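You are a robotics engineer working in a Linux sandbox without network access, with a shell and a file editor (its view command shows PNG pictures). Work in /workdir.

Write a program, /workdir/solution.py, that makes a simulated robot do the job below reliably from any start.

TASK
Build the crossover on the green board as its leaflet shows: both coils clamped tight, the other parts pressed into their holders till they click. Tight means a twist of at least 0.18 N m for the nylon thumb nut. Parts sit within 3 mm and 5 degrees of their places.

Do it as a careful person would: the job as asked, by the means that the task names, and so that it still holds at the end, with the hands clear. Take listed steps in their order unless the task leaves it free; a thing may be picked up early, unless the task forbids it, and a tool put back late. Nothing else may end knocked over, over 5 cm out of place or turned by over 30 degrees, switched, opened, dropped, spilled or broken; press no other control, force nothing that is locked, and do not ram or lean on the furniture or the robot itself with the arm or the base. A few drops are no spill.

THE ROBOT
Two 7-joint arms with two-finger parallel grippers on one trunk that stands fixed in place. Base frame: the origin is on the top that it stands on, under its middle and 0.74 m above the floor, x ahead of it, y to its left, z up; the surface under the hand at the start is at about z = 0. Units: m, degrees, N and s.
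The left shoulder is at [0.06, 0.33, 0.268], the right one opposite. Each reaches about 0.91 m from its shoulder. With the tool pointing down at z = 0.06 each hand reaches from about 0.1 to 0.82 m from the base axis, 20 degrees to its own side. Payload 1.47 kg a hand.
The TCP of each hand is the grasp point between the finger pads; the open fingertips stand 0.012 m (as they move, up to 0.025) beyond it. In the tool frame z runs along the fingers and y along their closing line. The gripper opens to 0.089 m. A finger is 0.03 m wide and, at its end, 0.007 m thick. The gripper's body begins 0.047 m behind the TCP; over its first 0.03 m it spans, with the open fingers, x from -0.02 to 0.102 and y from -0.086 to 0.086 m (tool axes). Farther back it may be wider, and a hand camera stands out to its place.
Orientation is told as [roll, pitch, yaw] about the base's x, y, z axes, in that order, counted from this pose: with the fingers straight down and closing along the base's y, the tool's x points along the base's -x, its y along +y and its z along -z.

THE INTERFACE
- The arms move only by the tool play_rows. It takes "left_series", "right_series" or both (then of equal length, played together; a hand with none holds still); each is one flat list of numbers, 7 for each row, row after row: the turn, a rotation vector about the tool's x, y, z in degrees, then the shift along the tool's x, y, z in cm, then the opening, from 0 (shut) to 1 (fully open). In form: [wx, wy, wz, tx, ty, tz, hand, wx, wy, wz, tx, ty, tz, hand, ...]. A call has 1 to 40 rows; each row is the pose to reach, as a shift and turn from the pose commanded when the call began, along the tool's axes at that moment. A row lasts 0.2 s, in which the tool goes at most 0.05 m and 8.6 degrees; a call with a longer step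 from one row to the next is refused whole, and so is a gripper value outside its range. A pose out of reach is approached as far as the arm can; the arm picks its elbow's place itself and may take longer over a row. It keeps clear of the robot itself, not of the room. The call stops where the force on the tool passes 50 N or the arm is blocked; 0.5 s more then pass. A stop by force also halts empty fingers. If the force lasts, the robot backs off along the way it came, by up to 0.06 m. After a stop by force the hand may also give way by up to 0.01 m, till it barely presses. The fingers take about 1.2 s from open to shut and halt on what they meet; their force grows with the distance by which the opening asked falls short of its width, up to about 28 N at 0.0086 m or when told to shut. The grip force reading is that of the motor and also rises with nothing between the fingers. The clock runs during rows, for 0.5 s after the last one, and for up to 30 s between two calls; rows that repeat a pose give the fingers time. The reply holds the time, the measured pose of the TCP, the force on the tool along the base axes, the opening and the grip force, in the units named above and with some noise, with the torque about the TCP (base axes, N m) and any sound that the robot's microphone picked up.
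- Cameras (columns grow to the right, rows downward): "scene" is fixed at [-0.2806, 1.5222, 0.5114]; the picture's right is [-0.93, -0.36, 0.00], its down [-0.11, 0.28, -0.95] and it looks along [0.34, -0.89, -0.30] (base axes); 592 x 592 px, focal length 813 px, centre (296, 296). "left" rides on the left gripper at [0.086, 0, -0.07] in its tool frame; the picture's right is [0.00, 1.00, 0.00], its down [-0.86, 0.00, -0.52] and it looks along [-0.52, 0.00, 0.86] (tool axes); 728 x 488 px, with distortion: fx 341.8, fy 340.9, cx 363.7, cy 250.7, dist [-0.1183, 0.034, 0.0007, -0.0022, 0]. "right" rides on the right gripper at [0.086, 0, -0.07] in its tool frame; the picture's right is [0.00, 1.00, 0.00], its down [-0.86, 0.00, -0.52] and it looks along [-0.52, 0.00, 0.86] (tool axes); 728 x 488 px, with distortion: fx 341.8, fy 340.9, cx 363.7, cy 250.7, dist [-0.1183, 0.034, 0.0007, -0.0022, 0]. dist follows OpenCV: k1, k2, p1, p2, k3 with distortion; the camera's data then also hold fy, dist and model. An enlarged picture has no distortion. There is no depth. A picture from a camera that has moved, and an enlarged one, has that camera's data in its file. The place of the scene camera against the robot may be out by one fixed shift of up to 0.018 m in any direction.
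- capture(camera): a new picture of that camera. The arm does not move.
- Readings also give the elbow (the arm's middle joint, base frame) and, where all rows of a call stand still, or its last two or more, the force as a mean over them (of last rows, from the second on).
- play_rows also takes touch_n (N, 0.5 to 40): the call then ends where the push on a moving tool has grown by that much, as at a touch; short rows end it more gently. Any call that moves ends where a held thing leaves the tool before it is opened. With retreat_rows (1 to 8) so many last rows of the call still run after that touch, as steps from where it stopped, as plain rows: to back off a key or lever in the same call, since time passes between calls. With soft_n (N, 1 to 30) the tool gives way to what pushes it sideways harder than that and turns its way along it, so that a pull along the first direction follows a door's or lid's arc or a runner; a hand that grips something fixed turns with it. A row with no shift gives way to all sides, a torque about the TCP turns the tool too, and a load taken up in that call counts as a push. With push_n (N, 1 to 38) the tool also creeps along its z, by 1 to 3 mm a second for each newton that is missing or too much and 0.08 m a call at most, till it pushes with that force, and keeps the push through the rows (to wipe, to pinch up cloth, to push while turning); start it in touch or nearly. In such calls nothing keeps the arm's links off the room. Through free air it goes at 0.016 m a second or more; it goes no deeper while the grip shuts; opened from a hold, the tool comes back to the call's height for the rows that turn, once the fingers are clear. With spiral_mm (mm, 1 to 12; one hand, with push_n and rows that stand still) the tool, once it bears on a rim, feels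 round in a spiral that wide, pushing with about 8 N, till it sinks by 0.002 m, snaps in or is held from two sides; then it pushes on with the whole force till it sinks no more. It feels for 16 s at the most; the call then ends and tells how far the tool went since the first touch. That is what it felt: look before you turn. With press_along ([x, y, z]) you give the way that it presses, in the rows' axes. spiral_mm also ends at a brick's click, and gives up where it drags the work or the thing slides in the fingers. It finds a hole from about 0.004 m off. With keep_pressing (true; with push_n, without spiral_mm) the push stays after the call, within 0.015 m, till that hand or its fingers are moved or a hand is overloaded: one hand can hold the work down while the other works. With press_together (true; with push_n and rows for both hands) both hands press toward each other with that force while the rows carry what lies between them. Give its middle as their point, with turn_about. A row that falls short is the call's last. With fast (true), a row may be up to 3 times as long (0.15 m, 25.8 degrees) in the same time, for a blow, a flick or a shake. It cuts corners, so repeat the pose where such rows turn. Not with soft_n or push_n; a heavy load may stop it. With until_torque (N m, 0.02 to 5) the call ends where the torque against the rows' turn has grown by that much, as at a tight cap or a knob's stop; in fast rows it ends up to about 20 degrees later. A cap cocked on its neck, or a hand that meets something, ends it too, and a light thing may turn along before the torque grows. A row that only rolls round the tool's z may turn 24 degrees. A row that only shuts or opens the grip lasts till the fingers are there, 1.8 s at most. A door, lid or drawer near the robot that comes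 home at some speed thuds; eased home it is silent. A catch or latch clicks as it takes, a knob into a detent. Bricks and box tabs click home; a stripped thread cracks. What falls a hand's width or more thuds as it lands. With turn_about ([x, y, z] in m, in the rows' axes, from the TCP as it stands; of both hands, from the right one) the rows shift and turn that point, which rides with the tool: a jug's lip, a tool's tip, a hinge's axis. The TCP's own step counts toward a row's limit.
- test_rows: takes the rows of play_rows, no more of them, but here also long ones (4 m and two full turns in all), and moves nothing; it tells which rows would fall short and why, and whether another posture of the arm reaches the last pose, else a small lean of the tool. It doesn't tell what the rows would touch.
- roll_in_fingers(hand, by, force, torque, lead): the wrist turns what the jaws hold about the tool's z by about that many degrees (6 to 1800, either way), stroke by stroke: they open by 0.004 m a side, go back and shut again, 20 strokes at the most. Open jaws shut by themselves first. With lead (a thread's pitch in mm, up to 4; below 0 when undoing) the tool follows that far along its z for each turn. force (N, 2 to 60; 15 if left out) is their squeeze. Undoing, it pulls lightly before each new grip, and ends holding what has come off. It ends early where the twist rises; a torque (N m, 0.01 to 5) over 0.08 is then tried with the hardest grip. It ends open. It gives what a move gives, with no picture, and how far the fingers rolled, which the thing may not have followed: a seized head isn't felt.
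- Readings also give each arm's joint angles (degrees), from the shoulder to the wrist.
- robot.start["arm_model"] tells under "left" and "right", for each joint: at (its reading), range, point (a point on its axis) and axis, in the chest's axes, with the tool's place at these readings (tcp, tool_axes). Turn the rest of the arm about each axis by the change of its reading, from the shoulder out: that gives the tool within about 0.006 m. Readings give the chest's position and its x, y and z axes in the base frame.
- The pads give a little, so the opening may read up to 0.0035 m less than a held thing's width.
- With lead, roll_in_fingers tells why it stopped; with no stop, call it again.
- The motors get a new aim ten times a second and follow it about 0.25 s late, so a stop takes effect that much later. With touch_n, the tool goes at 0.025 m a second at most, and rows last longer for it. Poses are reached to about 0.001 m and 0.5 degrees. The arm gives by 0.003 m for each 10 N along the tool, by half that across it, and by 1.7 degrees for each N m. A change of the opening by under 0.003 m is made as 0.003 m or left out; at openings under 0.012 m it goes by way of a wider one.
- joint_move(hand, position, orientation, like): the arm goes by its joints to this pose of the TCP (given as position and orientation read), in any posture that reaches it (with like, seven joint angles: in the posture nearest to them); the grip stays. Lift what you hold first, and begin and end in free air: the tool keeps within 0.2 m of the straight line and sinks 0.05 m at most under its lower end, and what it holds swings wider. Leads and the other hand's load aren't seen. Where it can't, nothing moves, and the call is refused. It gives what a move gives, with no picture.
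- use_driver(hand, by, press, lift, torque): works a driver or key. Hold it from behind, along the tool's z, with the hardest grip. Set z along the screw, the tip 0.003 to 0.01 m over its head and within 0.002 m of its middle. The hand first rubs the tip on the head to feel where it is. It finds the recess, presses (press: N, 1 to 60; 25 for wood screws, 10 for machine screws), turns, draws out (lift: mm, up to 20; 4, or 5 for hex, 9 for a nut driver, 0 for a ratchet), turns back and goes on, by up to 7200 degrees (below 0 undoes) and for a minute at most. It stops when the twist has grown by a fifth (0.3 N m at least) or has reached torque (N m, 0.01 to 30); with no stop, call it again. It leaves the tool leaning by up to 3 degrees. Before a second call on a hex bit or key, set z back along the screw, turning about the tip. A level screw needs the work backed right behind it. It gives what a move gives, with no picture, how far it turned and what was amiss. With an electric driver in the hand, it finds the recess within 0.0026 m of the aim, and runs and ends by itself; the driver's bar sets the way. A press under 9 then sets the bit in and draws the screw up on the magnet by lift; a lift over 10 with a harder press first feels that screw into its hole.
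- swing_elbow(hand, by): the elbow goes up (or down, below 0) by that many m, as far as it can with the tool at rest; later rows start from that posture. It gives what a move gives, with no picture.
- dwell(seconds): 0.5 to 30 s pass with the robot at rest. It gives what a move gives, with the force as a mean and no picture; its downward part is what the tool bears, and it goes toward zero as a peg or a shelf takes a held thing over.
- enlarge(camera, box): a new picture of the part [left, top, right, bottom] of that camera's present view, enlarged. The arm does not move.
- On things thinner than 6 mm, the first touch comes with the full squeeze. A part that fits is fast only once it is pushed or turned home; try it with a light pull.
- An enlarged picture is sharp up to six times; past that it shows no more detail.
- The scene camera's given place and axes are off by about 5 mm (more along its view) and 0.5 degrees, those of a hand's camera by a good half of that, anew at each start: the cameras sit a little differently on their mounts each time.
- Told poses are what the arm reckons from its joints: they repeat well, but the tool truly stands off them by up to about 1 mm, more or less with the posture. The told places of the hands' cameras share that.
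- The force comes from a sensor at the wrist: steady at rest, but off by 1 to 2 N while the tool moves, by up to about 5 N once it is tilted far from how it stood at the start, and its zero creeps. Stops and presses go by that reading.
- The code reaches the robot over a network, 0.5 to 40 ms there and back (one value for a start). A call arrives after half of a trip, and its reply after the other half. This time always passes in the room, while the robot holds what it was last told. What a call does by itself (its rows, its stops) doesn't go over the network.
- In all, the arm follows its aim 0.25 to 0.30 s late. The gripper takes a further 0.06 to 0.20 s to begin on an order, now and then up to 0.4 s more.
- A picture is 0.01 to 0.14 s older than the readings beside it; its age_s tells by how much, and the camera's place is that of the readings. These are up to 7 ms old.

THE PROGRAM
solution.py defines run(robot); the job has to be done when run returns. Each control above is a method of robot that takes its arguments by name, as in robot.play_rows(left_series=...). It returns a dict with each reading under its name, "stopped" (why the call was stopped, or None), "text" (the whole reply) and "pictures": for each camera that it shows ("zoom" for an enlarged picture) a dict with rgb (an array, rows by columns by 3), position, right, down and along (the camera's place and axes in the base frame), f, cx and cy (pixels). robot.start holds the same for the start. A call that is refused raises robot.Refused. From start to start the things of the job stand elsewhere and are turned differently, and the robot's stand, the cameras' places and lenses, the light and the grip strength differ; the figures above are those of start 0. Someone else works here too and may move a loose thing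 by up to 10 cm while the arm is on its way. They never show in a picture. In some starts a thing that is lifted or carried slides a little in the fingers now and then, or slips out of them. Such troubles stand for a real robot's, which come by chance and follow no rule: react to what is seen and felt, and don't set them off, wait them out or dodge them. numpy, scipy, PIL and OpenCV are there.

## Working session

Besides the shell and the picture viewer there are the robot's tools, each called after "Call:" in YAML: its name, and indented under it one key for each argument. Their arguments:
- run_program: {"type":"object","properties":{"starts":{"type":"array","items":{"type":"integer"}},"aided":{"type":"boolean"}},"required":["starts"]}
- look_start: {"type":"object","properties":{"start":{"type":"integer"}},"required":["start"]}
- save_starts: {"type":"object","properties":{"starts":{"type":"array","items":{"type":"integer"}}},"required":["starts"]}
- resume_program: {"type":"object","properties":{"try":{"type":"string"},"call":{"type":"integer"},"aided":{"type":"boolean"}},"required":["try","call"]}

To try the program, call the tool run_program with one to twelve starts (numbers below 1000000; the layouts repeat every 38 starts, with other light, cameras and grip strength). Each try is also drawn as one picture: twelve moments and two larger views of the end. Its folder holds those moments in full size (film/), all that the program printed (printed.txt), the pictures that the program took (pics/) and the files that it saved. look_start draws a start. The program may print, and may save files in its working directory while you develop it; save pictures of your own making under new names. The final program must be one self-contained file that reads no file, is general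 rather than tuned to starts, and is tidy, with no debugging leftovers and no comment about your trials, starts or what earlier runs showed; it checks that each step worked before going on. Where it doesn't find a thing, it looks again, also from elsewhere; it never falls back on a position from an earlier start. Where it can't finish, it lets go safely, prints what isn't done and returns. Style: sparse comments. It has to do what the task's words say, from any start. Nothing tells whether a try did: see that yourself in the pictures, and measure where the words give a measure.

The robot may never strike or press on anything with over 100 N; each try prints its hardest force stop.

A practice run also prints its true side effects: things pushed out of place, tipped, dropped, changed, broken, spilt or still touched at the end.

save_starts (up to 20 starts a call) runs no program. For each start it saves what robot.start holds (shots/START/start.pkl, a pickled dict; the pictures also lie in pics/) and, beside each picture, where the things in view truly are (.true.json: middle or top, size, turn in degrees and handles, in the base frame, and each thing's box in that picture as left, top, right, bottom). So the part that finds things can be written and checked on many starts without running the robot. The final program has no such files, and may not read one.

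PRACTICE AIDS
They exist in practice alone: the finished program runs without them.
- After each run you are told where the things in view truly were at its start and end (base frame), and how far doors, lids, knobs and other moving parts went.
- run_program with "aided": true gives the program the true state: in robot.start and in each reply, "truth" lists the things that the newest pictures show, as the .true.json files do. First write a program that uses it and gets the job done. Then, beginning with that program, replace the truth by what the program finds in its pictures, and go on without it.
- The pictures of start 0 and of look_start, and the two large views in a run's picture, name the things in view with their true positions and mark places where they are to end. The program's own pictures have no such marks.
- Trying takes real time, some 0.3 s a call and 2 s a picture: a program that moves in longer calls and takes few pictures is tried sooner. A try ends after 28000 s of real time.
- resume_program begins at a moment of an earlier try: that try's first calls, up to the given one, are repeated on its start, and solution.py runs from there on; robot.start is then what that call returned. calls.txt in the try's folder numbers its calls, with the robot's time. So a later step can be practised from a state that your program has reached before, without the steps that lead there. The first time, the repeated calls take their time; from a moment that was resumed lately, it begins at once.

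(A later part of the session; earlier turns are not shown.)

```bash
cd /workdir && cat src/e_plan.py; cat build.py; cat dev/xdrop.py; cat seg.sh lg.sh; ls runs runs/034
```

```text
# ---------------------------------------------------------------- choosing grasps

Pick = namedtuple('Pick', 'way hold')
PLAY = 0.014
TABLE_GAP = 0.0015
EXCHANGE_GAP = 0.003
EXCHANGE_PLACES = [(0.28, 0, 0.21), (0.24, 0, 0.25), (0.3, 0, 0.34)]


def seat_pose(board, step):
    return board @ frame(Y, Z, np.add(step.place, step.kind.size[2] / 2 * Z))


def spins(kind):
    """Turns about its own axis that leave a part as it is."""
    return [turn(yaw * Z) for yaw in (range(0, 360, 20) if kind.shape != 'box' else [0])]


def nearest_alike(kind, matrix, other):
    """Of the poses in which a part looks the same, the one that is nearest to another."""
    if kind.shape == 'box':
        return matrix
    axis = matrix[:3, 2] * (np.sign(matrix[:3, 2] @ other[:3, 2]) if kind.shape == 'disc' else 1)
    if axis @ other[:3, 2] < 0:
        return matrix
    return pose((onto(other[:3, 2], axis) @ other)[:3, :3], matrix[:3, 3])


def top_holds(kind, lean, height=0.0):
    """Holds from above for seating a part, with the fingertips at least this far over its foot."""
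    least = {'disc': 0.002 if kind is NUT else 0.005, 'box': 0.009, 'can': 0.016}[kind.shape]
    tips = max(least, height) - kind.size[2] / 2 + FINGER_HALF * np.sin(np.radians(lean))
    return [frame(side * X, -Z, tips * Z) @ turn(angle * Y) @ shift(-fingertip(kind.size[1]) * Z)
            for side in ((1, -1) if kind.shape == 'box' else (1,)) for angle in {lean, -lean}]


def is_long(kind):
    """Whether a finger of one hand fits between the other's fingers on the part's ends."""
    return kind.size[0] > 2 * FINGER_HALF + 0.01


def side_hold(kind, face):
    """Hold on the ends of a lying part that leaves its top free for the other hand."""
    length, depth, height = kind.size
    covered = height / 2 + 0.008 if is_long(kind) else height / 2 + (0.003 if kind.shape == 'can' else -0.002)
    tcp = face * (fingertip(length) + TABLE_GAP - depth / 2) * Y + (covered - height / 2 - FINGER_HALF) * Z
    return frame(-Z, -face * Y, tcp)


def held_from_above(kind, hold):
    """Whether a part can be seated as it is held, without the fingers meeting the rim."""
    tips = placed(hold, [(side * FINGER_HALF, 0, fingertip(kind.size[1])) for side in (1, -1)])[:, 2] + kind.size[2] / 2
    return (hold[2, 2] < (-0.998 if kind is NUT else -0.96) and abs(hold[1, 1]) > 0.95 and abs(hold[0, 3]) < 0.01
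            and tips.min() > RIM_HEIGHT.get(kind.shape, -0.001) + 0.001 and tips.mean() < kind.size[2] - 0.005)


def plain_hold(kind, hold):
    """The same hold on a round part, told so that it closes along y from above and along x from the side."""
    if kind.shape == 'disc' and hold[2, 2] > 0:
        hold = turn(180 * X) @ hold
    if kind.shape == 'box' or abs(hold[2, 1]) > 0.5:
        return hold
    closing = np.degrees(np.arctan2(hold[1, 1], hold[0, 1]))
    wanted = -90 if hold[2, 2] < -0.9 else 180 * round(closing / 180)
    return turn((wanted - closing) * Z) @ hold


def squared(kind, matrix, closing, width):
    """A part's pose once the fingers have shut on it to this width; None if the width does not fit it."""
    if abs(2 * reach_along(kind, matrix, closing) - width - MM) < 3.5 * MM:
        return matrix
    for axis in np.argsort(-np.abs(closing @ matrix[:3, :3]))[:2]:
        along = matrix[:3, axis] * np.sign(closing @ matrix[:3, axis])
        if abs(kind.size[axis] - width - MM) < 3.5 * MM and along @ closing > 0.5:
            return pose((onto(along, closing) @ matrix)[:3, :3], matrix[:3, 3])
    return None


def settled(kind, matrix, floor):
    """A pose laid flat on the face that is nearest to facing down."""
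    up = np.argmax(np.abs(matrix[2, :3]))
    if kind.shape != 'box':
        axis = matrix[:3, 2] * (np.sign(matrix[2, 2]) if kind.shape == 'disc' and up == 2 else 1)
        level = unit(axis * (1, 1, 0))
        flat = frame(X, Z * np.sign(axis[2]), 0) if up == 2 else frame(np.cross(Z, level), level, 0)
    else:
        rising = matrix[:3, up] * np.sign(matrix[2, up])
        flat = onto(rising, Z) @ matrix
    return pose(flat[:3, :3], (*matrix[:2, 3], floor + reach_along(kind, flat, Z)))


def taker_holds(kind, hold, lean):
    """Holds from above that keep clear of the fingers that have the part now."""
    if abs(hold[0, 1]) < 0.95 or hold[2, 0] > -0.9 or kind.shape == 'disc':
        return []
    tip = fingertip(kind.size[0])
    edge = placed(hold, [(-FINGER_HALF, 0, tip), (-FINGER_HALF, 0, tip - kind.size[1] - 0.015)])
    height = 0 if is_long(kind) else edge[:, 2].max() + kind.size[2] / 2 + EXCHANGE_GAP
    holds = top_holds(kind, lean, height) if height < kind.size[2] - 0.007 else []
    return holds + [turn(180 * Z) @ hold for hold in holds if kind.shape == 'can']


def loose_grasp(thing, yaw, tilt, offset):
    """A tool pose that closes on a part in a level direction, tilted about it and set off to the side."""
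    closing = heading(yaw)
    across = np.cross(Z, closing)
    tool = frame(across, -Z, 0) @ turn(tilt * Y)
    lean = np.sign(tilt) or 1
    corner = (-lean * FINGER_HALF, 0, fingertip(2 * reach_along(thing.kind, thing.pose, closing)))
    foot = thing.pose[:3, 3] + (TABLE_GAP - reach_along(thing.kind, thing.pose, Z)) * Z
    return shift(foot + across * (offset - lean * FINGER_HALF * (1 - abs(tilt) / 45)) - placed(tool, corner)) @ tool


def loose_grasps(thing):
    """Grasps that only serve to move a part, the plainest first, each with how poor it is."""
    level = next(axis for axis in thing.pose[:3, :3].T if abs(axis[2]) < 0.6)
    square = np.degrees(np.arctan2(level[1], level[0]))
    stands_round = thing.kind.shape != 'box' and abs(thing.pose[2, 2]) > 0.8
    rated = []
    for yaw, tilt, offset in product(range(0, 360, 10), (0, 15, -15, 30, -28, 45, 62), np.arange(-3, 4) * 0.004):
        skew = 0 if stands_round else abs((yaw + 45) % 90 - 45)
        if skew <= 10 or not (tilt and offset):
            rated.append((skew / 12 + abs(tilt) / 25 + abs(offset) * 120, loose_grasp(thing, square + yaw, tilt, offset)))
    return sorted(rated, key=lambda pair: pair[0])


def resting_poses(kind, hold):
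    """Ways to lay a held part on the table from which it can be taken on to its place."""
    poses = [turn(angle * X) for angle in ((0, 180) if kind.shape == 'disc' else (90, -90, 0))]
    return [rest for rest in poses if abs((rest @ hold)[2, 1]) < 0.3 and (rest @ hold)[2, 2] < -0.35]


class Planner(Mover):
    lean = 0

    def seating(self, arm, hold, step):
        seat = seat_pose(self.board, step)
        goals = [seat @ spin @ hold for spin in spins(step.kind)]
        return self.best_way(arm, goals, step.kind.size[1] + 0.008, straight=True)

    def seaters(self, step):
        """The holds with which each arm can seat the step's part, and how awkward that is."""
        for self.lean in (0, 13):
            ways = [(self.seating(arm, hold, step), hold) for arm in self.arms for hold in top_holds(step.kind, self.lean)]
            seaters = [Pick(way, hold) for way, hold in ways if way]
            if seaters:
                return seaters
        raise Stuck(f'neither hand reaches {step.label}')

    def onward_picks(self, thing, poses, seaters):
        """For each pose of a part, the best pick that needs no stop on the table afterwards."""
        kind, best = thing.kind, [None] * len(poses)
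        upright = poses[0][2, 2] > 0.98
        face = np.sign(poses[0][2, 1])
        if upright:
            options = [(way.arm, way.cost, spin, hold) for way, hold in seaters for spin in spins(kind)]
        elif abs(poses[0][2, 1]) > 0.98 and kind.shape != 'disc':
            options = [(self.other(way.arm), way.cost, np.eye(4), side_hold(kind, face)) for way, _ in seaters]
        else:
            return best
        for arm in self.arms:
            mine = [(i, *option[1:]) for i in range(len(poses)) for option in options if option[0] is arm]
            if not mine:
                continue
            goals = [poses[i] @ spin @ hold for i, _, spin, hold in mine]
            ways = self.ways(arm, goals, kind.size[upright * 1] + PLAY, skip=thing)
            for way, (i, later, _, hold) in zip(ways, mine):
                if way and (best[i] is None or way.cost + later < best[i].way.cost):
                    best[i] = Pick(way._replace(cost=way.cost + later), hold)
        return best

    def laying(self, arm, thing, hold, seaters):
        """A way to lay a held part on the table so that it can be taken on from there."""
        kind, width = thing.kind, grip_width(thing.kind, hold)
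        hand = hand_balls(width)[:16]
        for spot, rest in product(self.free_spots(thing), resting_poses(kind, hold)):
            tool = rest @ hold
            height = max(reach_along(kind, rest, Z), TABLE_GAP - (placed(tool, hand[:, :3])[:, 2] - hand[:, 3]).min())
            turns = [shift(spot) @ turn(yaw * Z) for yaw in range(0, 360, 30)]
            ways = self.ways(arm, [turned @ shift(height * Z) @ tool for turned in turns], width + PLAY, skip=thing)
            lying = shift(reach_along(kind, rest, Z) * Z) @ (np.eye(4) if kind.shape == 'disc' else rest)
            pairs = [(way, turned @ lying) for way, turned in zip(ways, turns) if way]
            if kind.shape == 'disc':
                pairs = sorted(pairs, key=lambda pair: pair[0].cost)[:1]
            if pairs and not seaters:
                return pairs[0][0]
            picks = self.onward_picks(thing, [lies for _, lies in pairs], seaters) if pairs else []
            rated = [(way.cost + pick.way.cost, way) for (way, _), pick in zip(pairs, picks) if pick]
            if rated:
                return min(rated, key=lambda pair: pair[0])[1]
        return None

    def free_spots(self, thing):
        spots = self.clutter.cells[self.clutter.bare][::3]
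        spots = spots[(spots[:, 0] > 0.11) & (np.linalg.norm(spots - self.board[:3, 3], axis=1) < 0.42)]
        room = self.room(spots, thing) - np.linalg.norm(thing.kind.size) / 2
        awkward = sum(np.maximum(np.abs(np.linalg.norm(spots - arm.base, axis=1) - 0.45) - 0.17, 0) for arm in self.arms)
        merit = np.minimum(room, 0.05) - 0.3 * awkward
        chosen = []
        for i in np.argsort(-merit):
            if room[i] > 0.015 and all(np.linalg.norm(spots[i] - spot) > 0.07 for spot in chosen):
                chosen.append(spots[i])
        return chosen[:8]

    def relay_pick(self, thing, seaters):
        """A pick after which the part can be laid down where it is easier to take."""
        picks, tried = [], 0
        for poor, grasp in loose_grasps(thing) + [(np.inf, None)]:
            while picks and picks[0].way.cost < poor + 0.8:
                pick, tried = picks.pop(0), tried + 1
                if self.laying(pick.way.arm, thing, pick.hold, seaters):
                    return pick
            if grasp is None or tried > 15:
                return None
            hold = plain_hold(thing.kind, inverse(thing.pose) @ grasp)
            if not resting_poses(thing.kind, hold):
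                continue
            width = grip_width(thing.kind, hold) + PLAY
            ways = [self.ways(arm, [grasp], width, skip=thing)[0] for arm in self.arms if width < OPEN]
            picks += [Pick(way._replace(cost=way.cost + poor), hold) for way in ways if way]
            picks.sort(key=lambda pick: pick.way.cost)

    def regrasp(self, thing, planned, hold):
        """The planned grasp on the part as it is seen now; None if it lies otherwise than thought."""
        goal = nearest_alike(thing.kind, thing.pose, planned @ inverse(hold)) @ hold
        change = inverse(planned) @ goal
        return goal if np.linalg.norm(change[:3, 3]) < 0.02 and np.linalg.norm(rotation_of(change)) < 20 else None

    def can_descend(self, arm, goal, thing):
        joints, reached = arm.follow(goal[None], arm.joints[None], 10)
        gap, height = self.gaps(arm, joints, arm.opening, thing)
        return reached[0] and gap[0] > 0 and height[0] > 0 and self.reaches(arm, goal)

    def meetings(self, giver, holds, place, least):
        """Pairs of ways for the giver and the taker to meet at a place with the part upright between them."""
        taker, kind = self.other(giver), giver.load.kind
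        parts = [shift(place) @ turn(yaw * Z) for yaw in range(0, 360, 15)]
        parts = [part for part in parts if (part @ giver.hold)[1, 2] * giver.side < -0.6]
        offers = self.ways(giver, [part @ giver.hold for part in parts], giver.width + PLAY, 0.09, straight=True, least=least)
        offers = [(way, part) for way, part in zip(offers, parts) if way]
        for offer, part in sorted(offers, key=lambda pair: pair[0].cost)[:3]:
            joints = giver.follow(offer.goal[None], offer.joints[None])[0]
            middles, radii = giver.balls(joints, giver.width)
            far = np.linalg.norm(middles[0] - place, axis=1) > 0.13
            for hold in holds:
                back = kind.size[2] / 2 - hold[2, 3] + fingertip(kind.size[1]) + 0.03
                take = self.ways(taker, [part @ hold], kind.size[1] + PLAY, back,
                                 neighbour=(middles[:, far], radii[far]), straight=True)[0]
                if take:
                    yield offer._replace(joints=joints[0], hover=offer.goal), Pick(take, hold)

    def exchange(self, giver, holds):
        places = np.add(EXCHANGE_PLACES, np.clip(0.4 * self.board[1, 3], -0.12, 0.12) * Y)
        for least in (TRANSIT_GAPS[0], LEAST_GAP):
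            pairs = [pair for place in places for pair in self.meetings(giver, holds, place, least)]
            if pairs:
                return min(pairs, key=lambda pair: pair[0].cost + pair[1].way.cost + 8 * pair[0].goal[2, 3])
        raise Trouble('the hands find no place to meet')
import sys
mode=sys.argv[1]
S=lambda *f:''.join(open('/workdir/'+x).read() for x in f)
core=('src/a_head.py','src/b_arm.py','src/c_vision.py','src/d_motion.py','src/e_plan.py','src/f_watch.py')
if mode=='dev':
    s=S(*core,'dev/truth.py','dev/log.py','dev/watchlog.py','src/g_build.py','dev/buildlog.py',*sys.argv[2:])
if mode=='final':
    s=S(*core,'src/g_build.py')
open('/workdir/solution.py','w').write(s)
compile(s,'solution.py','exec')

# development only: lets go of every part once after its first lift, and gives up with the last part in hand
DROPPED = set()
@_wrap(Builder, 'pick')
def _(old, self, step, seaters):
    old(self, step, seaters); arm = self.holder()
    if step not in DROPPED:
        DROPPED.add(step); rng = np.random.default_rng(int(abs(arm.tool[0, 3]) * 1e6))
        tilt = arm.aim @ turn(rng.uniform(-22, 22) * Y)
        q, ok = arm.follow(tilt[None], arm.joints[None], 10)
        if ok[0] and self.gaps(arm, q, arm.width, arm.load)[0][0] > .01: self.move(arm, tilt)
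        self.grip(arm, arm.width + 0.004); say('   DROPPED')
        self.lose(arm, arm.load)
@_wrap(Builder, 'seat')
def _(old, self, way, step):
    if step is STEPS[-1]: raise Stuck('test of giving up')
    return old(self, way, step)
#!/bin/bash
# seg.sh run 'STEP a' 'STEP b'
awk "/$2/,/$3/" runs/$1/log.txt | sed 's/: the force on the tool changed.*/ T/;s/  */ /g;s/stopped in row/stop/' | cut -c1-${W:-165}
#!/bin/bash
# lg.sh run from to
grep -v "   pic " runs/$1/log.txt | sed 's/: the force on the tool changed.*/ T/;s/  */ /g' | awk -v a=$2 -v b=${3:-99999} '{if($1+0>0)t=$1} t>=a && t<=b' | cut -c1-${W:-200}
runs:
002_start1
004_start1
005_start1
006_start1
007_start1
008_start1
009_start1
010_start1
010_start2
010_start5
011_start1
012_start38
012_start39
012_start40
012_start41
012_start42
012_start43
012_start44
012_start45
012_start46
012_start47
012_start48
012_start49
013_start1
014_start1
015_start1
016_start1
017_start1
018_start1
019_start1
019_start2
020_start1
021_start0
021_start10
021_start11
021_start12
021_start2
021_start3
021_start4
021_start5
021_start6
021_start7
021_start8
021_start9
022_start8
023_start0
024_start13
024_start14
025_start13
025_start14
026_start15
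026_start16
026_start17
026_start18
026_start19
026_start20
026_start21
026_start22
026_start23
026_start24
026_start25
026_start26
027_start11
027_start24
027_start28
027_start31
027_start35
027_start9
028_start11
029_start11
029_start28
029_start29
029_start30
029_start32
029_start33
029_start34
029_start35
030_start27
030_start36
030_start37
031_start27
031_start76
031_start77
031_start78
031_start79
031_start80
031_start81
031_start82
032_start82
032_start83
032_start84
032_start86
032_start88
032_start91
032_start92
032_start93
033_start102
033_start114
033_start117
033_start123
033_start125
033_start95
033_start96
033_start98
034_start129
034_start130
034_start134
034_start137
034_start143ls: cannot access 'runs/034': No such file or directory
```

```bash
cd /workdir && python3 build.py final && cp solution.py /tmp/final_ctx7.py; grep -E "STEP|PRINT|DROPPED|SEARCH|FOUND|roll_in|accept|END|inhand|held" runs/034_start130/log.txt | cut -c1-230 | sed 's/  */ /g' | head -120
```

```text
STEP L1 large coil cpu 21
 accept large coil merit 0.66 sure inf err [0.3 0.2 0. ] dz0 dy0 tilt 0/0 
 DROPPED
PRINT L1: the large coil slipped out of the left hand
 SEARCH large coil [552.6 374.3 100.3]
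 accept large coil merit 0.60 sure inf err [ 0.5 -0.2 0. ] dz0 dy0 tilt 0/0 MOVED 87
 FOUND [559.5 370.8 14. ] err [ 0.5 -0.2 0. ] dz0 dy0 tilt 0/0 {'name': 'large coil', 'centre': [0.559, 0.371, 0.014], 'size': [0.058, 0.058, 0.028], 'yaw': -58.0, 'tilt': 0, 'foot_top_z': [0.0, 0.028]}
 accept large coil merit 0.63 sure inf err [ 0.3 -0.3 0. ] dz0 dy0 tilt 0/0 
 held q0.60 slid [-0.2 -0.1 -0.8] rot [0. 0. 0.] 
 inhand large coil err [ 1. -0.2 -0.9] dz0 dy0 tilt 0/0 board [-0.1 -0.1]
STEP L2 small coil cpu 24
 accept small coil merit 0.64 sure inf err [-0. -0.1 0. ] dz0 dy0 tilt 0/0 
 DROPPED
PRINT L2: the small coil slipped out of the left hand
 SEARCH small coil [ 413.3 -233. 94.9]
 accept small coil merit 0.68 sure inf err [-0.5 -1. 0. ] dz0 dy0 tilt 0/0 MOVED 86
 FOUND [ 416.5 -245. 10. ] err [-0.5 -1. 0. ] dz0 dy0 tilt 0/0 {'name': 'small coil', 'centre': [0.417, -0.244, 0.01], 'size': [0.044, 0.044, 0.02], 'yaw': 111.0, 'tilt': 0, 'foot_top_z': [0.0, 0.02]}
 accept small coil merit 0.61 sure inf err [-0.6 -0.9 0. ] dz0 dy0 tilt 0/0 
 held q0.65 slid [0.3 0.1 0.2] rot [0. 0. 0.] 
 inhand small coil err [ 0.1 0.8 -0.6] dz0 dy0 tilt 0/0 board [ 0.6 -0.1]
STEP L1 thumb nut cpu 27
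 accept thumb nut merit 0.78 sure inf err [ 0.6 -0.2 0. ] dz0 dy0 tilt 0/0 
 DROPPED
PRINT L1: the thumb nut slipped out of the right hand
 SEARCH thumb nut [339.8 218.6 93.6]
 accept thumb nut merit 0.77 sure inf err [ 2.9 -0.7 -0. ] dz0 dy0 tilt 0/180 MOVED 86
 FOUND [333.9 213.3 8. ] err [ 2.9 -0.7 -0. ] dz0 dy0 tilt 0/180 {'name': 'nylon thumb nut', 'centre': [0.331, 0.214, 0.008], 'size': [0.026, 0.026, 0.016], 'yaw': -121.0, 'tilt': 180, 'foot_top_z': [0.0, 0.016]}
 accept thumb nut merit 0.73 sure inf err [ 3.4 -0.9 0. ] dz0 dy0 tilt 0/180 
 held q0.22 slid [ -5.2 0.8 -12.2] rot [0. 0. 0.] SLID
 inhand thumb nut err [ -3.2 1.8 -12.5] dz0 dy0 tilt 0/180 BIGERR board [-0.3 0. ]
PRINT L1: the thumb nut has slid in the fingers
 pic 32 held
 held q0.32 slid [-4.2 -0.5 -7.5] rot [0. 0. 0.] SLID
 inhand thumb nut err [ -7.2 0.3 -20. ] dz0 dy0 tilt 0/180 BIGERR board [0. 0.]
 accept thumb nut merit 0.72 sure inf err [ 2. -0.7 0. ] dz0 dy0 tilt 0/180 MOVED 9
 held q0.31 slid [ -7.3 0.3 -21.3] rot [0. 0. 0.] SLID
 inhand thumb nut err [ -4.7 1.2 -21.5] dz0 dy0 tilt 0/180 BIGERR board [0.1 0.2]
PRINT L1: the thumb nut has slid in the fingers
 pic 35 held
 held q0.31 slid [-2.7 -0. 2.3] rot [0. 0. 0.] SLID
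 inhand thumb nut err [ -7.4 1.1 -19.2] dz0 dy0 tilt 0/180 BIGERR board [0. 0.]
 accept thumb nut merit 0.71 sure inf no truth MOVED 10
 held q0.22 slid [-2.9 1.3 -8.8] rot [0. 0. 0.] SLID
 inhand thumb nut err [-1.9 2.1 -8.7] dz0 dy0 tilt 0/180 BIGERR board [-0.4 -0.2]
PRINT L1: the thumb nut has slid in the fingers
 pic 38 held
 held q0.23 slid [-0.8 -0. 0.8] rot [0. 0. 0.] 
 inhand thumb nut err [-3.7 2.3 -6.9] dz0 dy0 tilt 0/180 BIGERR board [0. 0.]
 accept thumb nut merit 0.72 sure inf err [ 1.6 -0.4 0. ] dz0 dy0 tilt 0/180 
 held q0.22 slid [-2.8 -0.2 -5.4] rot [0. 0. 0.] SLID
 inhand thumb nut err [-0. 0.6 -5.4] dz0 dy0 tilt 0/180 BIGERR board [ 0.2 -0.2]
PRINT L1: the thumb nut has slid in the fingers
 pic 41 held
 held q0.25 slid [-0.7 3. -2.9] rot [0. 0. 0.] SLID
 inhand thumb nut err [-0.7 3.6 -8.2] dz0 dy0 tilt 0/180 BIGERR board [0. 0.]
 accept thumb nut merit 0.75 sure inf err [ 2.7 -1. 0. ] dz0 dy0 tilt 0/180 
 held q0.24 slid [-0.8 0.3 2.9] rot [0. 0. 0.] SLID
 inhand thumb nut err [2. 1.2 2.9] dz0 dy0 tilt 0/180 BIGERR board [ 0.1 -0. ]
PRINT L1: the thumb nut slipped out of the right hand
 SEARCH thumb nut [336.6 98.9 67.9]
 NOTFOUND [336.6 98.9 67.9] err [ 1.6 -1.1 10.9] dz2 dy0 tilt 2/180 BIGERR {'name': 'nylon thumb nut', 'centre': [0.335, 0.1, 0.057], 'size': [0.026, 0.026, 0.016], 'yaw': -55.0, 'tilt': 180, 'foot_top_z': [0.049, 0.065]}
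 accept thumb nut merit 0.74 sure inf err [-0. -0. 0.] dz0 dy0 tilt 0/0 
 held q0.32 slid [ 0.3 -0.2 -0.1] rot [0. 0. 0.] 
 inhand thumb nut err [-0.4 -0. -0.6] dz0 dy0 tilt 0/1 board [-0.7 -0.1]
PRINT L1: the nut does not find its stud
 held q0.38 slid [ 0.6 0. -1. ] rot [0. 0. 0.] 
 inhand thumb nut err [ 0.7 0.4 -0.6] dz0 dy0 tilt 0/0 board [0.3 0.1]
PRINT L1: the nut does not find its stud
 pic 65 held
 held q0.35 slid [-0.2 0.1 -0.4] rot [0. 0. 0.] 
 inhand thumb nut err [ 0.3 0.5 -1.2] dz0 dy0 tilt 0/0 board [0. 0.]
 SEARCH thumb nut [336.6 98.9 67.9]
 NOTFOUND [336.6 98.9 67.9] err [ 1.6 -0.1 10.9] dz2 dy0 tilt 2/180 BIGERR {'name': 'nylon thumb nut', 'centre': [0.335, 0.099, 0.057], 'size': [0.026, 0.026, 0.016], 'yaw': -51.0, 'tilt': 180, 'foot_top_z': [0.049, 0.065]}
 accept thumb nut merit 0.77 sure inf err [ 0.2 -0.2 0. ] dz0 dy0 tilt 0/0 
 held q0.41 slid [ 0.1 0.2 -0.4] rot [0. 0. 0.] 
 inhand thumb nut err [-0.9 -0.3 -0.2] dz0 dy0 tilt 0/0 board [ 0.6 -0.2]
PRINT L1: the nut does not find its stud
 held q0.42 slid [ 0. -0. -0.5] rot [0. 0. 0.] 
 inhand thumb nut err [-1. 0.1 -0. ] dz0 dy0 tilt 0/0 board [0. 0.5]
PRINT L1: the nut does not find its stud
 pic 87 held
 held q0.45 slid [ 0.1 -0. -0.3] rot [0. 0. 0.] 
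 inhand thumb nut err [-0.6 -0.4 0.1] dz0 dy0 tilt 0/0 board [0. 0.]
 SEARCH thumb nut [336.6 98.9 67.9]
 NOTFOUND [336.6 98.9 67.9] err [ 1.6 -1.1 10.9] dz2 dy0 tilt 2/180 BIGERR {'name': 'nylon thumb nut', 'centre': [0.335, 0.1, 0.057], 'size': [0.026, 0.026, 0.016], 'yaw': -47.0, 'tilt': 180, 'foot_top_z': [0.049, 0.065]}
 accept thumb nut merit 0.78 sure inf err [0.3 0.2 0. ] dz0 dy0 tilt 0/0 
PRINT Stopped: the thumb nut could not be brought to L1. Not done: thumb nut at L1, thumb nut at L2, white resistor at R1, green resistor at R2, plug at IN, plug at OUT, red capacitor at C3, yellow capacitor at C4, blue capacitor 
 pic 107 held
 held q0.32 slid [ 0.3 0. -0.8] rot [0. 0. 0.] 
 inhand thumb nut err [-0.1 -0.1 -0.3] dz0 dy0 tilt 0/0 board [0. 0.]
END cpu 75
```

```bash
cd /workdir && cat dev/buildlog.py dev/watchlog.py dev/log.py | head -150
```

```text
@_wrap(Builder, 'fit')
def _(old, self, step):
    os.makedirs('states', exist_ok=True)
    pickle.dump(dict(board=self.board, things=[(t.kind.name, t.pose, t.seated, t.lost, t.surety) for t in self.things], clutter=dict(self.clutter.__dict__, room=None)), open('states/%d.pkl' % STEPS.index(step), 'wb'))
    say('STEP', step.label, step.kind.name, 'cpu %.0f' % time.process_time()); return old(self, step)
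@_wrap(Builder, 'wind_up')
def _(old, self):
    old(self); say('END cpu %.0f' % time.process_time())

# development only: logs what the watcher finds against the truth
def _wrap(cls, name):
    def deco(f):
        old = getattr(cls, name)
        setattr(cls, name, lambda self, *a, **k: f(old, self, *a, **k))
    return deco
TAG = ['survey', {}]; TRUTH = [None]; SEEN = []
def nearest_true(kind, M):
    return min([t for t in (TRUTH[0] or []) if kind_of(t) is kind], key=lambda t: np.linalg.norm(M[:3, 3] - t['centre']), default=None)
def versus(kind, M, axes=np.eye(3)):
    t = nearest_true(kind, M)
    if not t: return 'no truth'
    P = pose_of(t); e = (M[:3, 3] - t['centre']) @ axes * 1000
    dz = np.degrees(np.arccos(np.clip(P[:3, 2] @ M[:3, 2], -1, 1))); dy = np.degrees(np.arccos(np.clip(P[:3, 1] @ M[:3, 1], -1, 1)))
    tilt = np.degrees(np.arccos(np.clip(M[2, 2], -1, 1)))
    return 'err %s dz%.0f dy%.0f tilt %.0f/%s%s' % (e, dz, dy if kind.shape == 'box' else 0, tilt, t['tilt'], ' BIGERR' if np.linalg.norm(e) > 3.5 else '')
@_wrap(Watcher, 'look')
def _(old, self, arm):
    r = self.robot.capture(camera=arm.name); TRUTH[0] = keep(self, arm, r, TAG[0], mounts=[a.mount for a in self.arms], board=self.board, **TAG[1])
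    for t in TRUTH[0] or []:
        if TAG[0] == 'survey' and not any(o['name'] == t['name'] and np.allclose(o['centre'], t['centre'], atol=.005) for o in SEEN): SEEN.append(t)
    return View(r['pictures'][arm.name], arm, self.arms)
@_wrap(Watcher, 'look_at_board')
def _(old, self, *a):
    TAG[:] = 'board', {}; return old(self, *a)
@_wrap(Watcher, 'survey')
def _(old, self):
    pickle.dump({k: v for k, v in self.robot.start.items() if k != 'pictures'}, open('start.pkl', 'wb'))
    old(self); json.dump(SEEN, open('seen.json', 'w')); TRUTH[0] = SEEN
    pickle.dump([dict(mount=a.mount, table_chroma=a.table_chroma, board=self.board) for a in self.arms], open('calib.pkl', 'wb'))
    pickle.dump(dict(scenery=[tuple(s) for s in self.scenery], clutter=self.clutter.__dict__, board=self.board, things=[(t.kind.name, t.pose, t.lost, t.surety) for t in self.things]), open('world.pkl', 'wb'))
    say('BOARD', self.board[:3, 3] * 1000, rotation_of(self.board), 'leaflet', bool(self.scenery), 'cpu %.0f' % time.process_time())
    for t in self.things: say('  THING', t.kind.name, t.pose[:3, 3] * 1000, 'LOST' if t.lost else versus(t.kind, t.pose), 'sure %.0f' % t.surety)
@_wrap(Watcher, 'search')
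def _(old, self, thing):
    TAG[:] = 'search', dict(kind=thing.kind.name, guess=thing.pose); say('   SEARCH', thing.kind.name, thing.pose[:3, 3] * 1000)
    old(self, thing); say('   FOUND' if not thing.lost else '   NOTFOUND', thing.pose[:3, 3] * 1000, versus(thing.kind, thing.pose), nearest_true(thing.kind, thing.pose))
@_wrap(Watcher, 'accept')
def _(old, self, thing, find):
    before = thing.pose; old(self, thing, find)
    if TAG[0] != 'board': say('   accept', thing.kind.name, 'merit %.2f sure %.0f' % (find.merit, thing.surety), versus(thing.kind, thing.pose), 'MOVED %.0f' % (apart(before, thing.pose) * 1000) if apart(before, thing.pose) > .006 else '')
@_wrap(Watcher, 'sight')
def _(old, self, arm, thing):
    TAG[:] = 'sight', dict(kind=thing.kind.name, guess=thing.pose); old(self, arm, thing)
_fit_held = fit_held
def fit_held(view, kind, matrix, tool):
    M, q = _fit_held(view, kind, matrix, tool); d = (M - matrix)[:3, 3] @ tool[:3, :3] * 1000
    say('   held q%.2f' % q, 'slid', d, 'rot', rotation_of(inverse(tool) @ M @ inverse(matrix) @ tool), 'SLID' if np.linalg.norm(d) > 3 else '')
    return M, q
@_wrap(Watcher, 'inspect')
def _(old, self, arm, over_board=False):
    TAG[:] = 'seat' if over_board else 'held', dict(kind=arm.load.kind.name, guess=arm.tool @ inverse(arm.hold)); B = self.board
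    old(self, arm, over_board); say('   inhand', arm.load.kind.name, versus(arm.load.kind, arm.tool @ inverse(arm.hold), arm.tool[:3, :3]), 'board', (self.board - B)[:2, 3] * 1000)
@_wrap(Watcher, 'inspect_offer')
def _(old, self, giver, taker):
    TAG[:] = 'offer', dict(kind=giver.load.kind.name, guess=giver.tool @ inverse(giver.hold))
    try: return old(self, giver, taker)
    finally: say('   offer', giver.load.kind.name, versus(giver.load.kind, giver.tool @ inverse(giver.hold), giver.tool[:3, :3]), 'sure %.0f' % giver.load.surety)
_print = print
def print(*a):
    _print(*a); say('PRINT', *a)
@_wrap(Mover, 'reaches')
def _(old, self, arm, goal):
    text = self.robot.test_rows(**self.rows(arm, goal, 0.02))['text']
    if 'short' in text: say('   TESTROWS', goal[:3, 3] * 1000, text[:300].replace('\n', ' | '))
    return 'short' not in text
@_wrap(Planner, 'can_descend')
def _(old, self, arm, goal, thing):
    joints, reached = arm.follow(goal[None], arm.joints[None], 10); gap, height = self.gaps(arm, joints, arm.opening, thing)
    ok = old(self, arm, goal, thing)
    if not ok: say('   NODESCENT', reached, gap * 1000, height * 1000, np.degrees(joints[0]).round())
    return ok

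import pickle, json, time, os
LOG = open('log.txt', 'w', buffering=1)
def say(*a): LOG.write(' '.join(map(str, a)) + '\n')
np.set_printoptions(precision=1, suppress=True, linewidth=200)
_call = Mover.call
def logged_call(self, control, **k):
    r = _call(self, control, **k)
    if control in ('capture', 'enlarge'): return r
    h = k.get('hand') or ('left' if 'left_series' in k else 'right'); a = self.arms[h == 'right']
    ex = [l for l in r['text'].split('\n') if not l.startswith(('t:', 'left_', 'right_', 'chest', 'left joints allow', 'right joints allow', 'stops so far', 'head pan'))]
    say('%6.1f' % r['t'], control[:5], h[0], {x: v for x, v in k.items() if x in ('touch_n', 'push_n', 'spiral_mm', 'by', 'soft_n')} or '', a.tool[:3, 3] * 1000, 'F', a.force, 'w%.1f' % (a.width * 1000), 'g%.0f' % r[h + '_grip_force'], np.degrees(a.joints).round().astype(int).tolist() if control[0] == 'j' else '', ' | '.join(ex)[:260])
    if control[0] == 'r' and 'fingers rolled' not in r: say('KEYS', list(r)); r['fingers rolled'] = float(r['text'].split('fingers rolled:')[1].split()[0])
    return r
Mover.call = logged_call
NPIC = [0]
def keep(self, arm, r, tag, **more):
    os.makedirs('data', exist_ok=True); tr = r.get('truth')
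    if isinstance(tr, dict): tr = tr['things']
    pickle.dump(dict(pic=list(r['pictures'].values())[0], arm=arm.name, tool=arm.tool, tag=tag, joints=[a.joints for a in self.arms], widths=[a.width for a in self.arms], tools=[a.tool for a in self.arms], holds=[a.hold if a.load else None for a in self.arms], truth=tr, **more), open('data/%03d_%s.pkl' % (NPIC[0], tag), 'wb'))
    say('   pic', NPIC[0], tag); NPIC[0] += 1
    return tr

_call2 = Mover.call
def refused_call(self, control, **k):
    try: return _call2(self, control, **k)
    except NoWay as e: say('   REFUSED', str(e)[:150], np.array(k.get('position', 0)) * 1000, np.round(k.get('like', 0))); raise
Mover.call = refused_call
```

```bash
cd /workdir && grep -nE "roll_|push_n|PRINT" runs/034_start130/log.txt | sed 's/  */ /g' | cut -c1-420 | sed -n 8,22p; echo ------; for s in 143 137; do echo == $s; grep -E "STEP|PRINT|DROPPED|FOUND|roll_|inhand" runs/034_start$s/log.txt | sed 's/  */ /g' | cut -c1-300 | awk '/STEP L1 thumb/{p=1} p' | head -40; done
```

```text
251: 321.9 play_ r {'push_n': 9, 'spiral_mm': 3} [337.8 99.7 75.2] F [1.1 8.3 4.6] w25.7 g28 the right tool went since the first touch: [0.0012, -0.0009, -0.0005]
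252: 388.3 roll_ r {'by': 1800} [337.1 98.9 78.3] F [-0.1 0.3 -0.2] w38.4 g0 fingers rolled: 1090.0 | strokes: 7
253: 449.9 roll_ r {'by': 1800} [336.8 100.1 81. ] F [0.2 0.3 0.3] w38.4 g0 fingers rolled: 890.0 | strokes: 6
254: 523.6 roll_ r {'by': 1800} [335.3 99.3 85.6] F [-0.1 0.3 0.5] w38.9 g0 fingers rolled: 880.0 | strokes: 6
255: 590.6 roll_ r {'by': 1800} [337.1 99.4 89.6] F [-0.6 0. 1. ] w0.0 g23 fingers rolled: 720.0 | strokes: 5 | stopped: the grip shut on nothing
258:PRINT L1: the thumb nut slipped out of the right hand
318: 699.0 play_ l {'push_n': 9, 'spiral_mm': 3} [335.5 95.8 91.4] F [2.2 1.4 7.2] w25.7 g28 the left tool went since the first touch: [0.0004, -0.0033, -0.0005]
320:PRINT L1: the nut does not find its stud
327: 720.9 play_ l {'push_n': 9, 'spiral_mm': 3} [335.1 95.9 91.1] F [1.6 1.7 7.3] w25.7 g28 the left tool went since the first touch: [0.0005, -0.0033, -0.0002]
329:PRINT L1: the nut does not find its stud
396: 840.9 play_ r {'push_n': 9, 'spiral_mm': 3} [337.3 96.3 91.7] F [ 1.6 -0.7 9. ] w25.9 g28 the right tool went since the first touch: [0.0014, -0.0035, -0.0005]
398:PRINT L1: the nut does not find its stud
405: 863.2 play_ r {'push_n': 9, 'spiral_mm': 3} [339. 99.7 91.7] F [-1.9 2.6 8.1] w25.9 g28 the right tool went since the first touch: [0.0035, -0.0001, -0.0002]
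407:PRINT L1: the nut does not find its stud
469:PRINT Stopped: the thumb nut could not be brought to L1. Not done: thumb nut at L1, thumb nut at L2, white resistor at R1, green resistor at R2, plug at IN, plug at OUT, red capacitor at C3, yellow capacitor at C4, blue capacitor at C1, black capacitor at C2
------
== 143
STEP L1 thumb nut cpu 26
 DROPPED
PRINT L1: the thumb nut slipped out of the right hand
 FOUND [499.9 154.5 8. ] err [-2.1 -1.5 -0. ] dz0 dy0 tilt 0/180 {'name': 'nylon thumb nut', 'centre': [0.502, 0.156, 0.008], 'size': [0.026, 0.026, 0.016], 'yaw': -66.0, 'tilt': 180, 'foot_top_z': [0.0, 0.016]}
 inhand thumb nut err [ 4.6 -1.3 -1.9] dz8 dy0 tilt 8/180 BIGERR board [ 0.4 -0.3]
PRINT L1: the thumb nut has slid in the fingers
 inhand thumb nut err [ 5.2 -0.8 -3.5] dz8 dy0 tilt 8/180 BIGERR board [0. 0.]
 inhand thumb nut err [ 0.9 -0.5 2.7] dz0 dy0 tilt 0/180 board [-0. 0.1]
 316.2 roll_ r {'by': 1800} [335.1 49.3 73.9] F [ 0. 0.2 -0.1] w38.4 g0 fingers rolled: 1190.0 | strokes: 7
 379.6 roll_ r {'by': 1800} [333.3 48.1 74.3] F [-0.2 0.3 0.1] w38.4 g0 fingers rolled: 900.0 | strokes: 6
 442.7 roll_ r {'by': 1800} [335.4 48.1 75.2] F [-0.4 0.8 0. ] w38.4 g0 fingers rolled: 900.0 | strokes: 6
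 505.8 roll_ r {'by': 1800} [335.5 49.6 77.3] F [-0.2 0.6 -0.6] w38.4 g0 fingers rolled: 900.0 | strokes: 6
 569.2 roll_ r {'by': 1800} [336.1 48.8 78.7] F [ 0.1 0.6 -0.4] w38.4 g0 fingers rolled: 900.0 | strokes: 6
 632.0 roll_ r {'by': 1800} [334. 47.6 80.2] F [-0.1 0.4 -0.2] w38.4 g0 fingers rolled: 900.0 | strokes: 6
 642.6 roll_ r {'by': -1800} [333.6 48.8 85.2] F [ 0.2 0.2 -0.8] w25.2 g28 fingers rolled: -310.0 | strokes: 2 | stopped: it has come off its thread and is still held
PRINT L1: the nut does not run down its thread
 inhand thumb nut err [ 3. -1.4 -0.2] dz9 dy0 tilt 9/179 board [-0.5 -0.6]
PRINT L1: the thumb nut has slid in the fingers
 inhand thumb nut err [ 4.8 -0.6 -2. ] dz9 dy0 tilt 9/179 BIGERR board [0. 0.]
 inhand thumb nut err [ 2.6 -0.9 2.6] dz0 dy0 tilt 0/180 BIGERR board [-0.1 -0.2]
 742.8 roll_ r {'by': 1800} [334.5 48.3 78.2] F [ 0.2 0.5 -0.5] w38.8 g0 fingers rolled: 1210.0 | strokes: 7
 804.5 roll_ r {'by': 1800} [335.3 48.2 80.8] F [-0.2 0.5 -1. ] w39.4 g0 fingers rolled: 900.0 | strokes: 6
 866.5 roll_ r {'by': 1800} [336.4 47.1 84.9] F [ 0. 0.4 -0.6] w39.1 g0 fingers rolled: 900.0 | strokes: 6
 927.2 roll_ r {'by': 1800} [335.4 48. 87. ] F [ 0. 0.6 -1. ] w25.8 g0 fingers rolled: 900.0 | strokes: 6
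 992.3 roll_ r {'by': 1800} [335.4 48.4 87.1] F [-0.3 0.8 -1.2] w25.8 g0 fingers rolled: 900.0 | strokes: 6
1057.4 roll_ r {'by': 1800} [335. 48.8 87.1] F [-0.3 0.7 -0.7] w25.8 g0 fingers rolled: 900.0 | strokes: 6
1068.0 roll_ r {'by': -1800} [334.7 48. 92.5] F [-0.2 0.8 -0.9] w16.7 g28 fingers rolled: -310.0 | strokes: 2 | stopped: it has come off its thread and is still held
PRINT L1: the thumb nut slipped out of the right hand
 NOTFOUND [335.8 48.1 70.6] err [ 0.8 -0.9 13.6] dz1 dy0 tilt 1/180 BIGERR {'name': 'nylon thumb nut', 'centre': [0.335, 0.049, 0.057], 'size': [0.026, 0.026, 0.016], 'yaw': -41.0, 'tilt': 180, 'foot_top_z': [0.049, 0.065]}
 inhand thumb nut err [-0.2 -1.1 -0.2] dz0 dy0 tilt 0/0 board [0.7 0.3]
PRINT L1: the nut does not find its stud
 inhand thumb nut err [-0.5 -1.4 -0.3] dz0 dy0 tilt 0/0 board [0. 0.]
 NOTFOUND [335.8 48.1 70.6] err [-0.2 -1.9 13.6] dz1 dy0 tilt 1/180 BIGERR {'name': 'nylon thumb nut', 'centre': [0.336, 0.05, 0.057], 'size': [0.026, 0.026, 0.016], 'yaw': -38.0, 'tilt': 180, 'foot_top_z': [0.049, 0.065]}
PRINT L1: the thumb nut slipped out of the right hand
 FOUND [321. 185.9 8. ] err [ 0. -0.1 0. ] dz0 dy0 tilt 0/0 {'name': 'nylon thumb nut', 'centre': [0.321, 0.186, 0.008], 'size': [0.026, 0.026, 0.016], 'yaw': 86.0, 'tilt': 0, 'foot_top_z': [0.0, 0.016]}
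 FOUND [578.4 219.4 13. ] err [257.4 33.4 5. ] dz90 dy0 tilt 90/0 BIGERR {'name': 'nylon thumb nut', 'centre': [0.321, 0.186, 0.008], 'size': [0.026, 0.026, 0.016], 'yaw': 86.0, 'tilt': 0, 'foot_top_z': [0.0, 0.016]}
 inhand thumb nut err [ 0.1 -1.1 -0.5] dz0 dy0 tilt 0/0 board [-0.3 -0. ]
PRINT L1: the nut does not find its stud
 inhand thumb nut err [ 0.3 -0.8 -0.8] dz0 dy0 tilt 0/0 board [ 0.4 -0. ]
PRINT L1: the nut does not find its stud
== 137
STEP L1 thumb nut cpu 25
 DROPPED
PRINT L1: the thumb nut slipped out of the left hand
 FOUND [263.1 446.1 8. ] err [ 0.1 0.1 -0. ] dz0 dy0 tilt 0/0 {'name': 'nylon thumb nut', 'centre': [0.263, 0.446, 0.008], 'size': [0.026, 0.026, 0.016], 'yaw': -169.0, 'tilt': 0, 'foot_top_z': [0.0, 0.016]}
 inhand thumb nut err [ 0.6 0. -0.6] dz0 dy0 tilt 0/0 board [-0.3 0.4]
 288.6 roll_ l {'by': 1800} [334.2 -49.1 79.2] F [-0.1 -0.3 0.3] w38.0 g0 fingers rolled: 900.0 | strokes: 6
 350.0 roll_ l {'by': 1800} [334.8 -49.3 77.1] F [ 0.1 -0.4 -0.1] w38.0 g0 fingers rolled: 940.0 | strokes: 6
 385.9 roll_ l {'by': 1800} [334.9 -49.6 75.7] F [-0.2 0. 0.4] w38.0 g0 fingers rolled: 311.0 | strokes: 4 | stopped: the twist at the wrist rose to the torque asked for
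STEP L2 thumb nut cpu 30
 DROPPED
PRINT L2: the thumb nut slipped out of the right hand
 FOUND [ 109.5 -536.5 8. ] err [1.5 1.5 0. ] dz0 dy0 tilt 0/180 {'name': 'nylon thumb nut', 'centre': [0.108, -0.538, 0.008], 'size': [0.026, 0.026, 0.016], 'yaw': -75.0, 'tilt': 180, 'foot_top_z': [0.0, 0.016]}
 inhand thumb nut err [1.1 0.4 1.4] dz5 dy0 tilt 5/180 board [0.6 0. ]
PRINT L2: the thumb nut has slid in the fingers
 inhand thumb nut err [0.7 0.4 1.9] dz5 dy0 tilt 5/180 board [0. 0.]
 inhand thumb nut err [ 0.9 -0.1 1.9] dz5 dy0 tilt 5/180 board [-0.3 -0.2]
PRINT L2: the thumb nut has slid in the fingers
 inhand thumb nut err [ 0.4 -0.1 2.3] dz5 dy0 tilt 5/180 board [0. 0.]
 inhand thumb nut err [0.9 0.3 1.7] dz0 dy0 tilt 0/180 board [-0. 0.1]
 545.1 roll_ r {'by': 1800} [ 341.6 -218.4 70. ] F [-0.6 -0.9 0.8] w38.9 g0 fingers rolled: 1190.0 | strokes: 7
 606.7 roll_ r {'by': 1800} [ 341.3 -218.1 69.7] F [-0.4 -0.9 1.1] w39.1 g0 fingers rolled: 900.0 | strokes: 6
 668.2 roll_ r {'by': 1800} [ 341.5 -218.8 71.3] F [-0.8 -1.4 0.9] w38.4 g0 fingers rolled: 900.0 | strokes: 6
 729.7 roll_ r {'by': 1800} [ 342.1 -218.8 72. ] F [-0.6 -1.2 0.5] w38.4 g0 fingers rolled: 900.0 | strokes: 6
 791.5 roll_ r {'by': 1800} [ 341.7 -218.8 74. ] F [-1.2 -1.2 0.4] w38.4 g0 fingers rolled: 890.0 | strokes: 6
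 858.6 roll_ r {'by': 1800} [ 341.4 -217.9 73.8] F [-0.6 -1.3 0.8] w38.4 g0 fingers rolled: 900.0 | strokes: 6
 869.1 roll_ r {'by': -1800} [ 341.3 -217.4 79.5] F [-0.7 -1.2 0.7] w25.3 g28 fingers rolled: -310.0 | strokes: 2 | stopped: it has come off its thread and is still held
PRINT L2: the nut does not run down its thread
 inhand thumb nut err [ 0.7 -0.8 2.2] dz0 dy0 tilt 0/179 board [-0.4 -0.6]
 944.7 roll_ r {'by': 1800} [ 341.3 -218.7 77.3] F [-0.5 -0.8 1.2] w16.3 g28 fingers rolled: 850.0 | strokes: 5 | stopped: the grip shut on nothing
PRINT L2: the thumb nut slipped out of the right hand
 NOTFOUND [ 342.5 -218.5 50.4] err [ 1.5 -0.5 1.4] dz1 dy0 tilt 1/180 {'name': 'nylon thumb nut', 'centre': [0.341, -0.218, 0.049], 'size': [0.026, 0.026, 0.016], 'yaw': -68.0, 'tilt': 180, 'foot_top_z': [0.041, 0.057]}
PRINT Stopped: the thumb nut is not to be seen. Not done: thumb nut at L2, white resistor at R1, green resistor at R2, plug at IN, plug at OUT, red capacitor at C3, yellow capacitor at C4, blue capacitor at C1, black capacitor at C2
```

```bash
cd /workdir && for r in runs/02[5-9]_* runs/03[123]_*; do grep -H -A0 "slipped out" $r/log.txt 2>/dev/null | sed 's/runs\///;s/\/log.txt:PRINT//' ; done; for r in runs/02[5-9]_* runs/03[123]_*; do grep -B2 -A12 "slipped out" $r/log.txt 2>/dev/null | grep -E "SEARCH|FOUND" | cut -c1-250| sed "s/^/$(basename $r) /;s/  */ /g;s/'size.*'yaw'/yaw/" ; done; ls -d runs/02[5-9]_* runs/03[123]_* | wc -l
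```

```text
026_start21 C3: the red capacitor slipped out of the left hand
026_start23 C4: the yellow capacitor slipped out of the left hand
027_start31 C2: the black capacitor slipped out of the right hand
029_start32 C3: the red capacitor slipped out of the right hand
031_start77 L1: the large coil slipped out of the right hand
--
031_start77 C2: the black capacitor slipped out of the left hand
032_start93 C3: the red capacitor slipped out of the right hand
026_start21 SEARCH red capacitor [308.7 165. 79. ]
026_start21 FOUND [318. 186.7 16. ] err [-1. -0.3 0. ] dz180 dy179 tilt 180/0 {'name': 'film capacitor', 'centre': [0.319, 0.187, 0.016], yaw: -158.0, 'tilt': 0, 'foot_top_z': [0.0, 0.032]}
026_start23 SEARCH yellow capacitor [222.6 152. 87.4]
026_start23 FOUND [253.4 55.8 8. ] err [ 0.4 -0.2 0. ] dz1 dy0 tilt 90/90 {'name': 'film capacitor', 'centre': [0.253, 0.056, 0.008], yaw: 145.0, 'tilt': 90, 'foot_top_z': [0.0, 0.016]}
027_start31 SEARCH black capacitor [404.3 -49. 95.8]
027_start31 FOUND [416.4 -41.7 11. ] err [-0.6 0.3 0. ] dz0 dy0 tilt 90/90 {'name': 'round capacitor', 'centre': [0.417, -0.042, 0.011], yaw: -61.0, 'tilt': 90, 'foot_top_z': [-0.004, 0.026]}
029_start32 SEARCH red capacitor [345.3 229.4 95.5]
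029_start32 FOUND [365.7 228.3 11. ] err [-0.3 0.3 0. ] dz0 dy0 tilt 90/90 {'name': 'film capacitor', 'centre': [0.366, 0.228, 0.011], yaw: -125.0, 'tilt': 90, 'foot_top_z': [0.0, 0.022]}
031_start77 SEARCH large coil [412.2 196.4 98.6]
031_start77 FOUND [413.9 199.4 14. ] err [-0.1 -0.6 0. ] dz0 dy0 tilt 0/0 {'name': 'large coil', 'centre': [0.414, 0.2, 0.014], yaw: 66.0, 'tilt': 0, 'foot_top_z': [0.0, 0.028]}
031_start77 SEARCH black capacitor [131.5 49.2 95.4]
031_start77 FOUND [116.2 48.4 11. ] err [-0.8 -0.6 0. ] dz178 dy0 tilt 90/90 {'name': 'round capacitor', 'centre': [0.117, 0.049, 0.011], yaw: 91.0, 'tilt': 90, 'foot_top_z': [-0.001, 0.023]}
032_start93 SEARCH red capacitor [ 107.6 -138.9 103. ]
032_start93 FOUND [ 82.3 -114.1 11. ] err [-0.7 -0.1 0. ] dz0 dy0 tilt 90/90 {'name': 'film capacitor', 'centre': [0.083, -0.114, 0.011], yaw: 98.0, 'tilt': 90, 'foot_top_z': [0.0, 0.022]}
53
```

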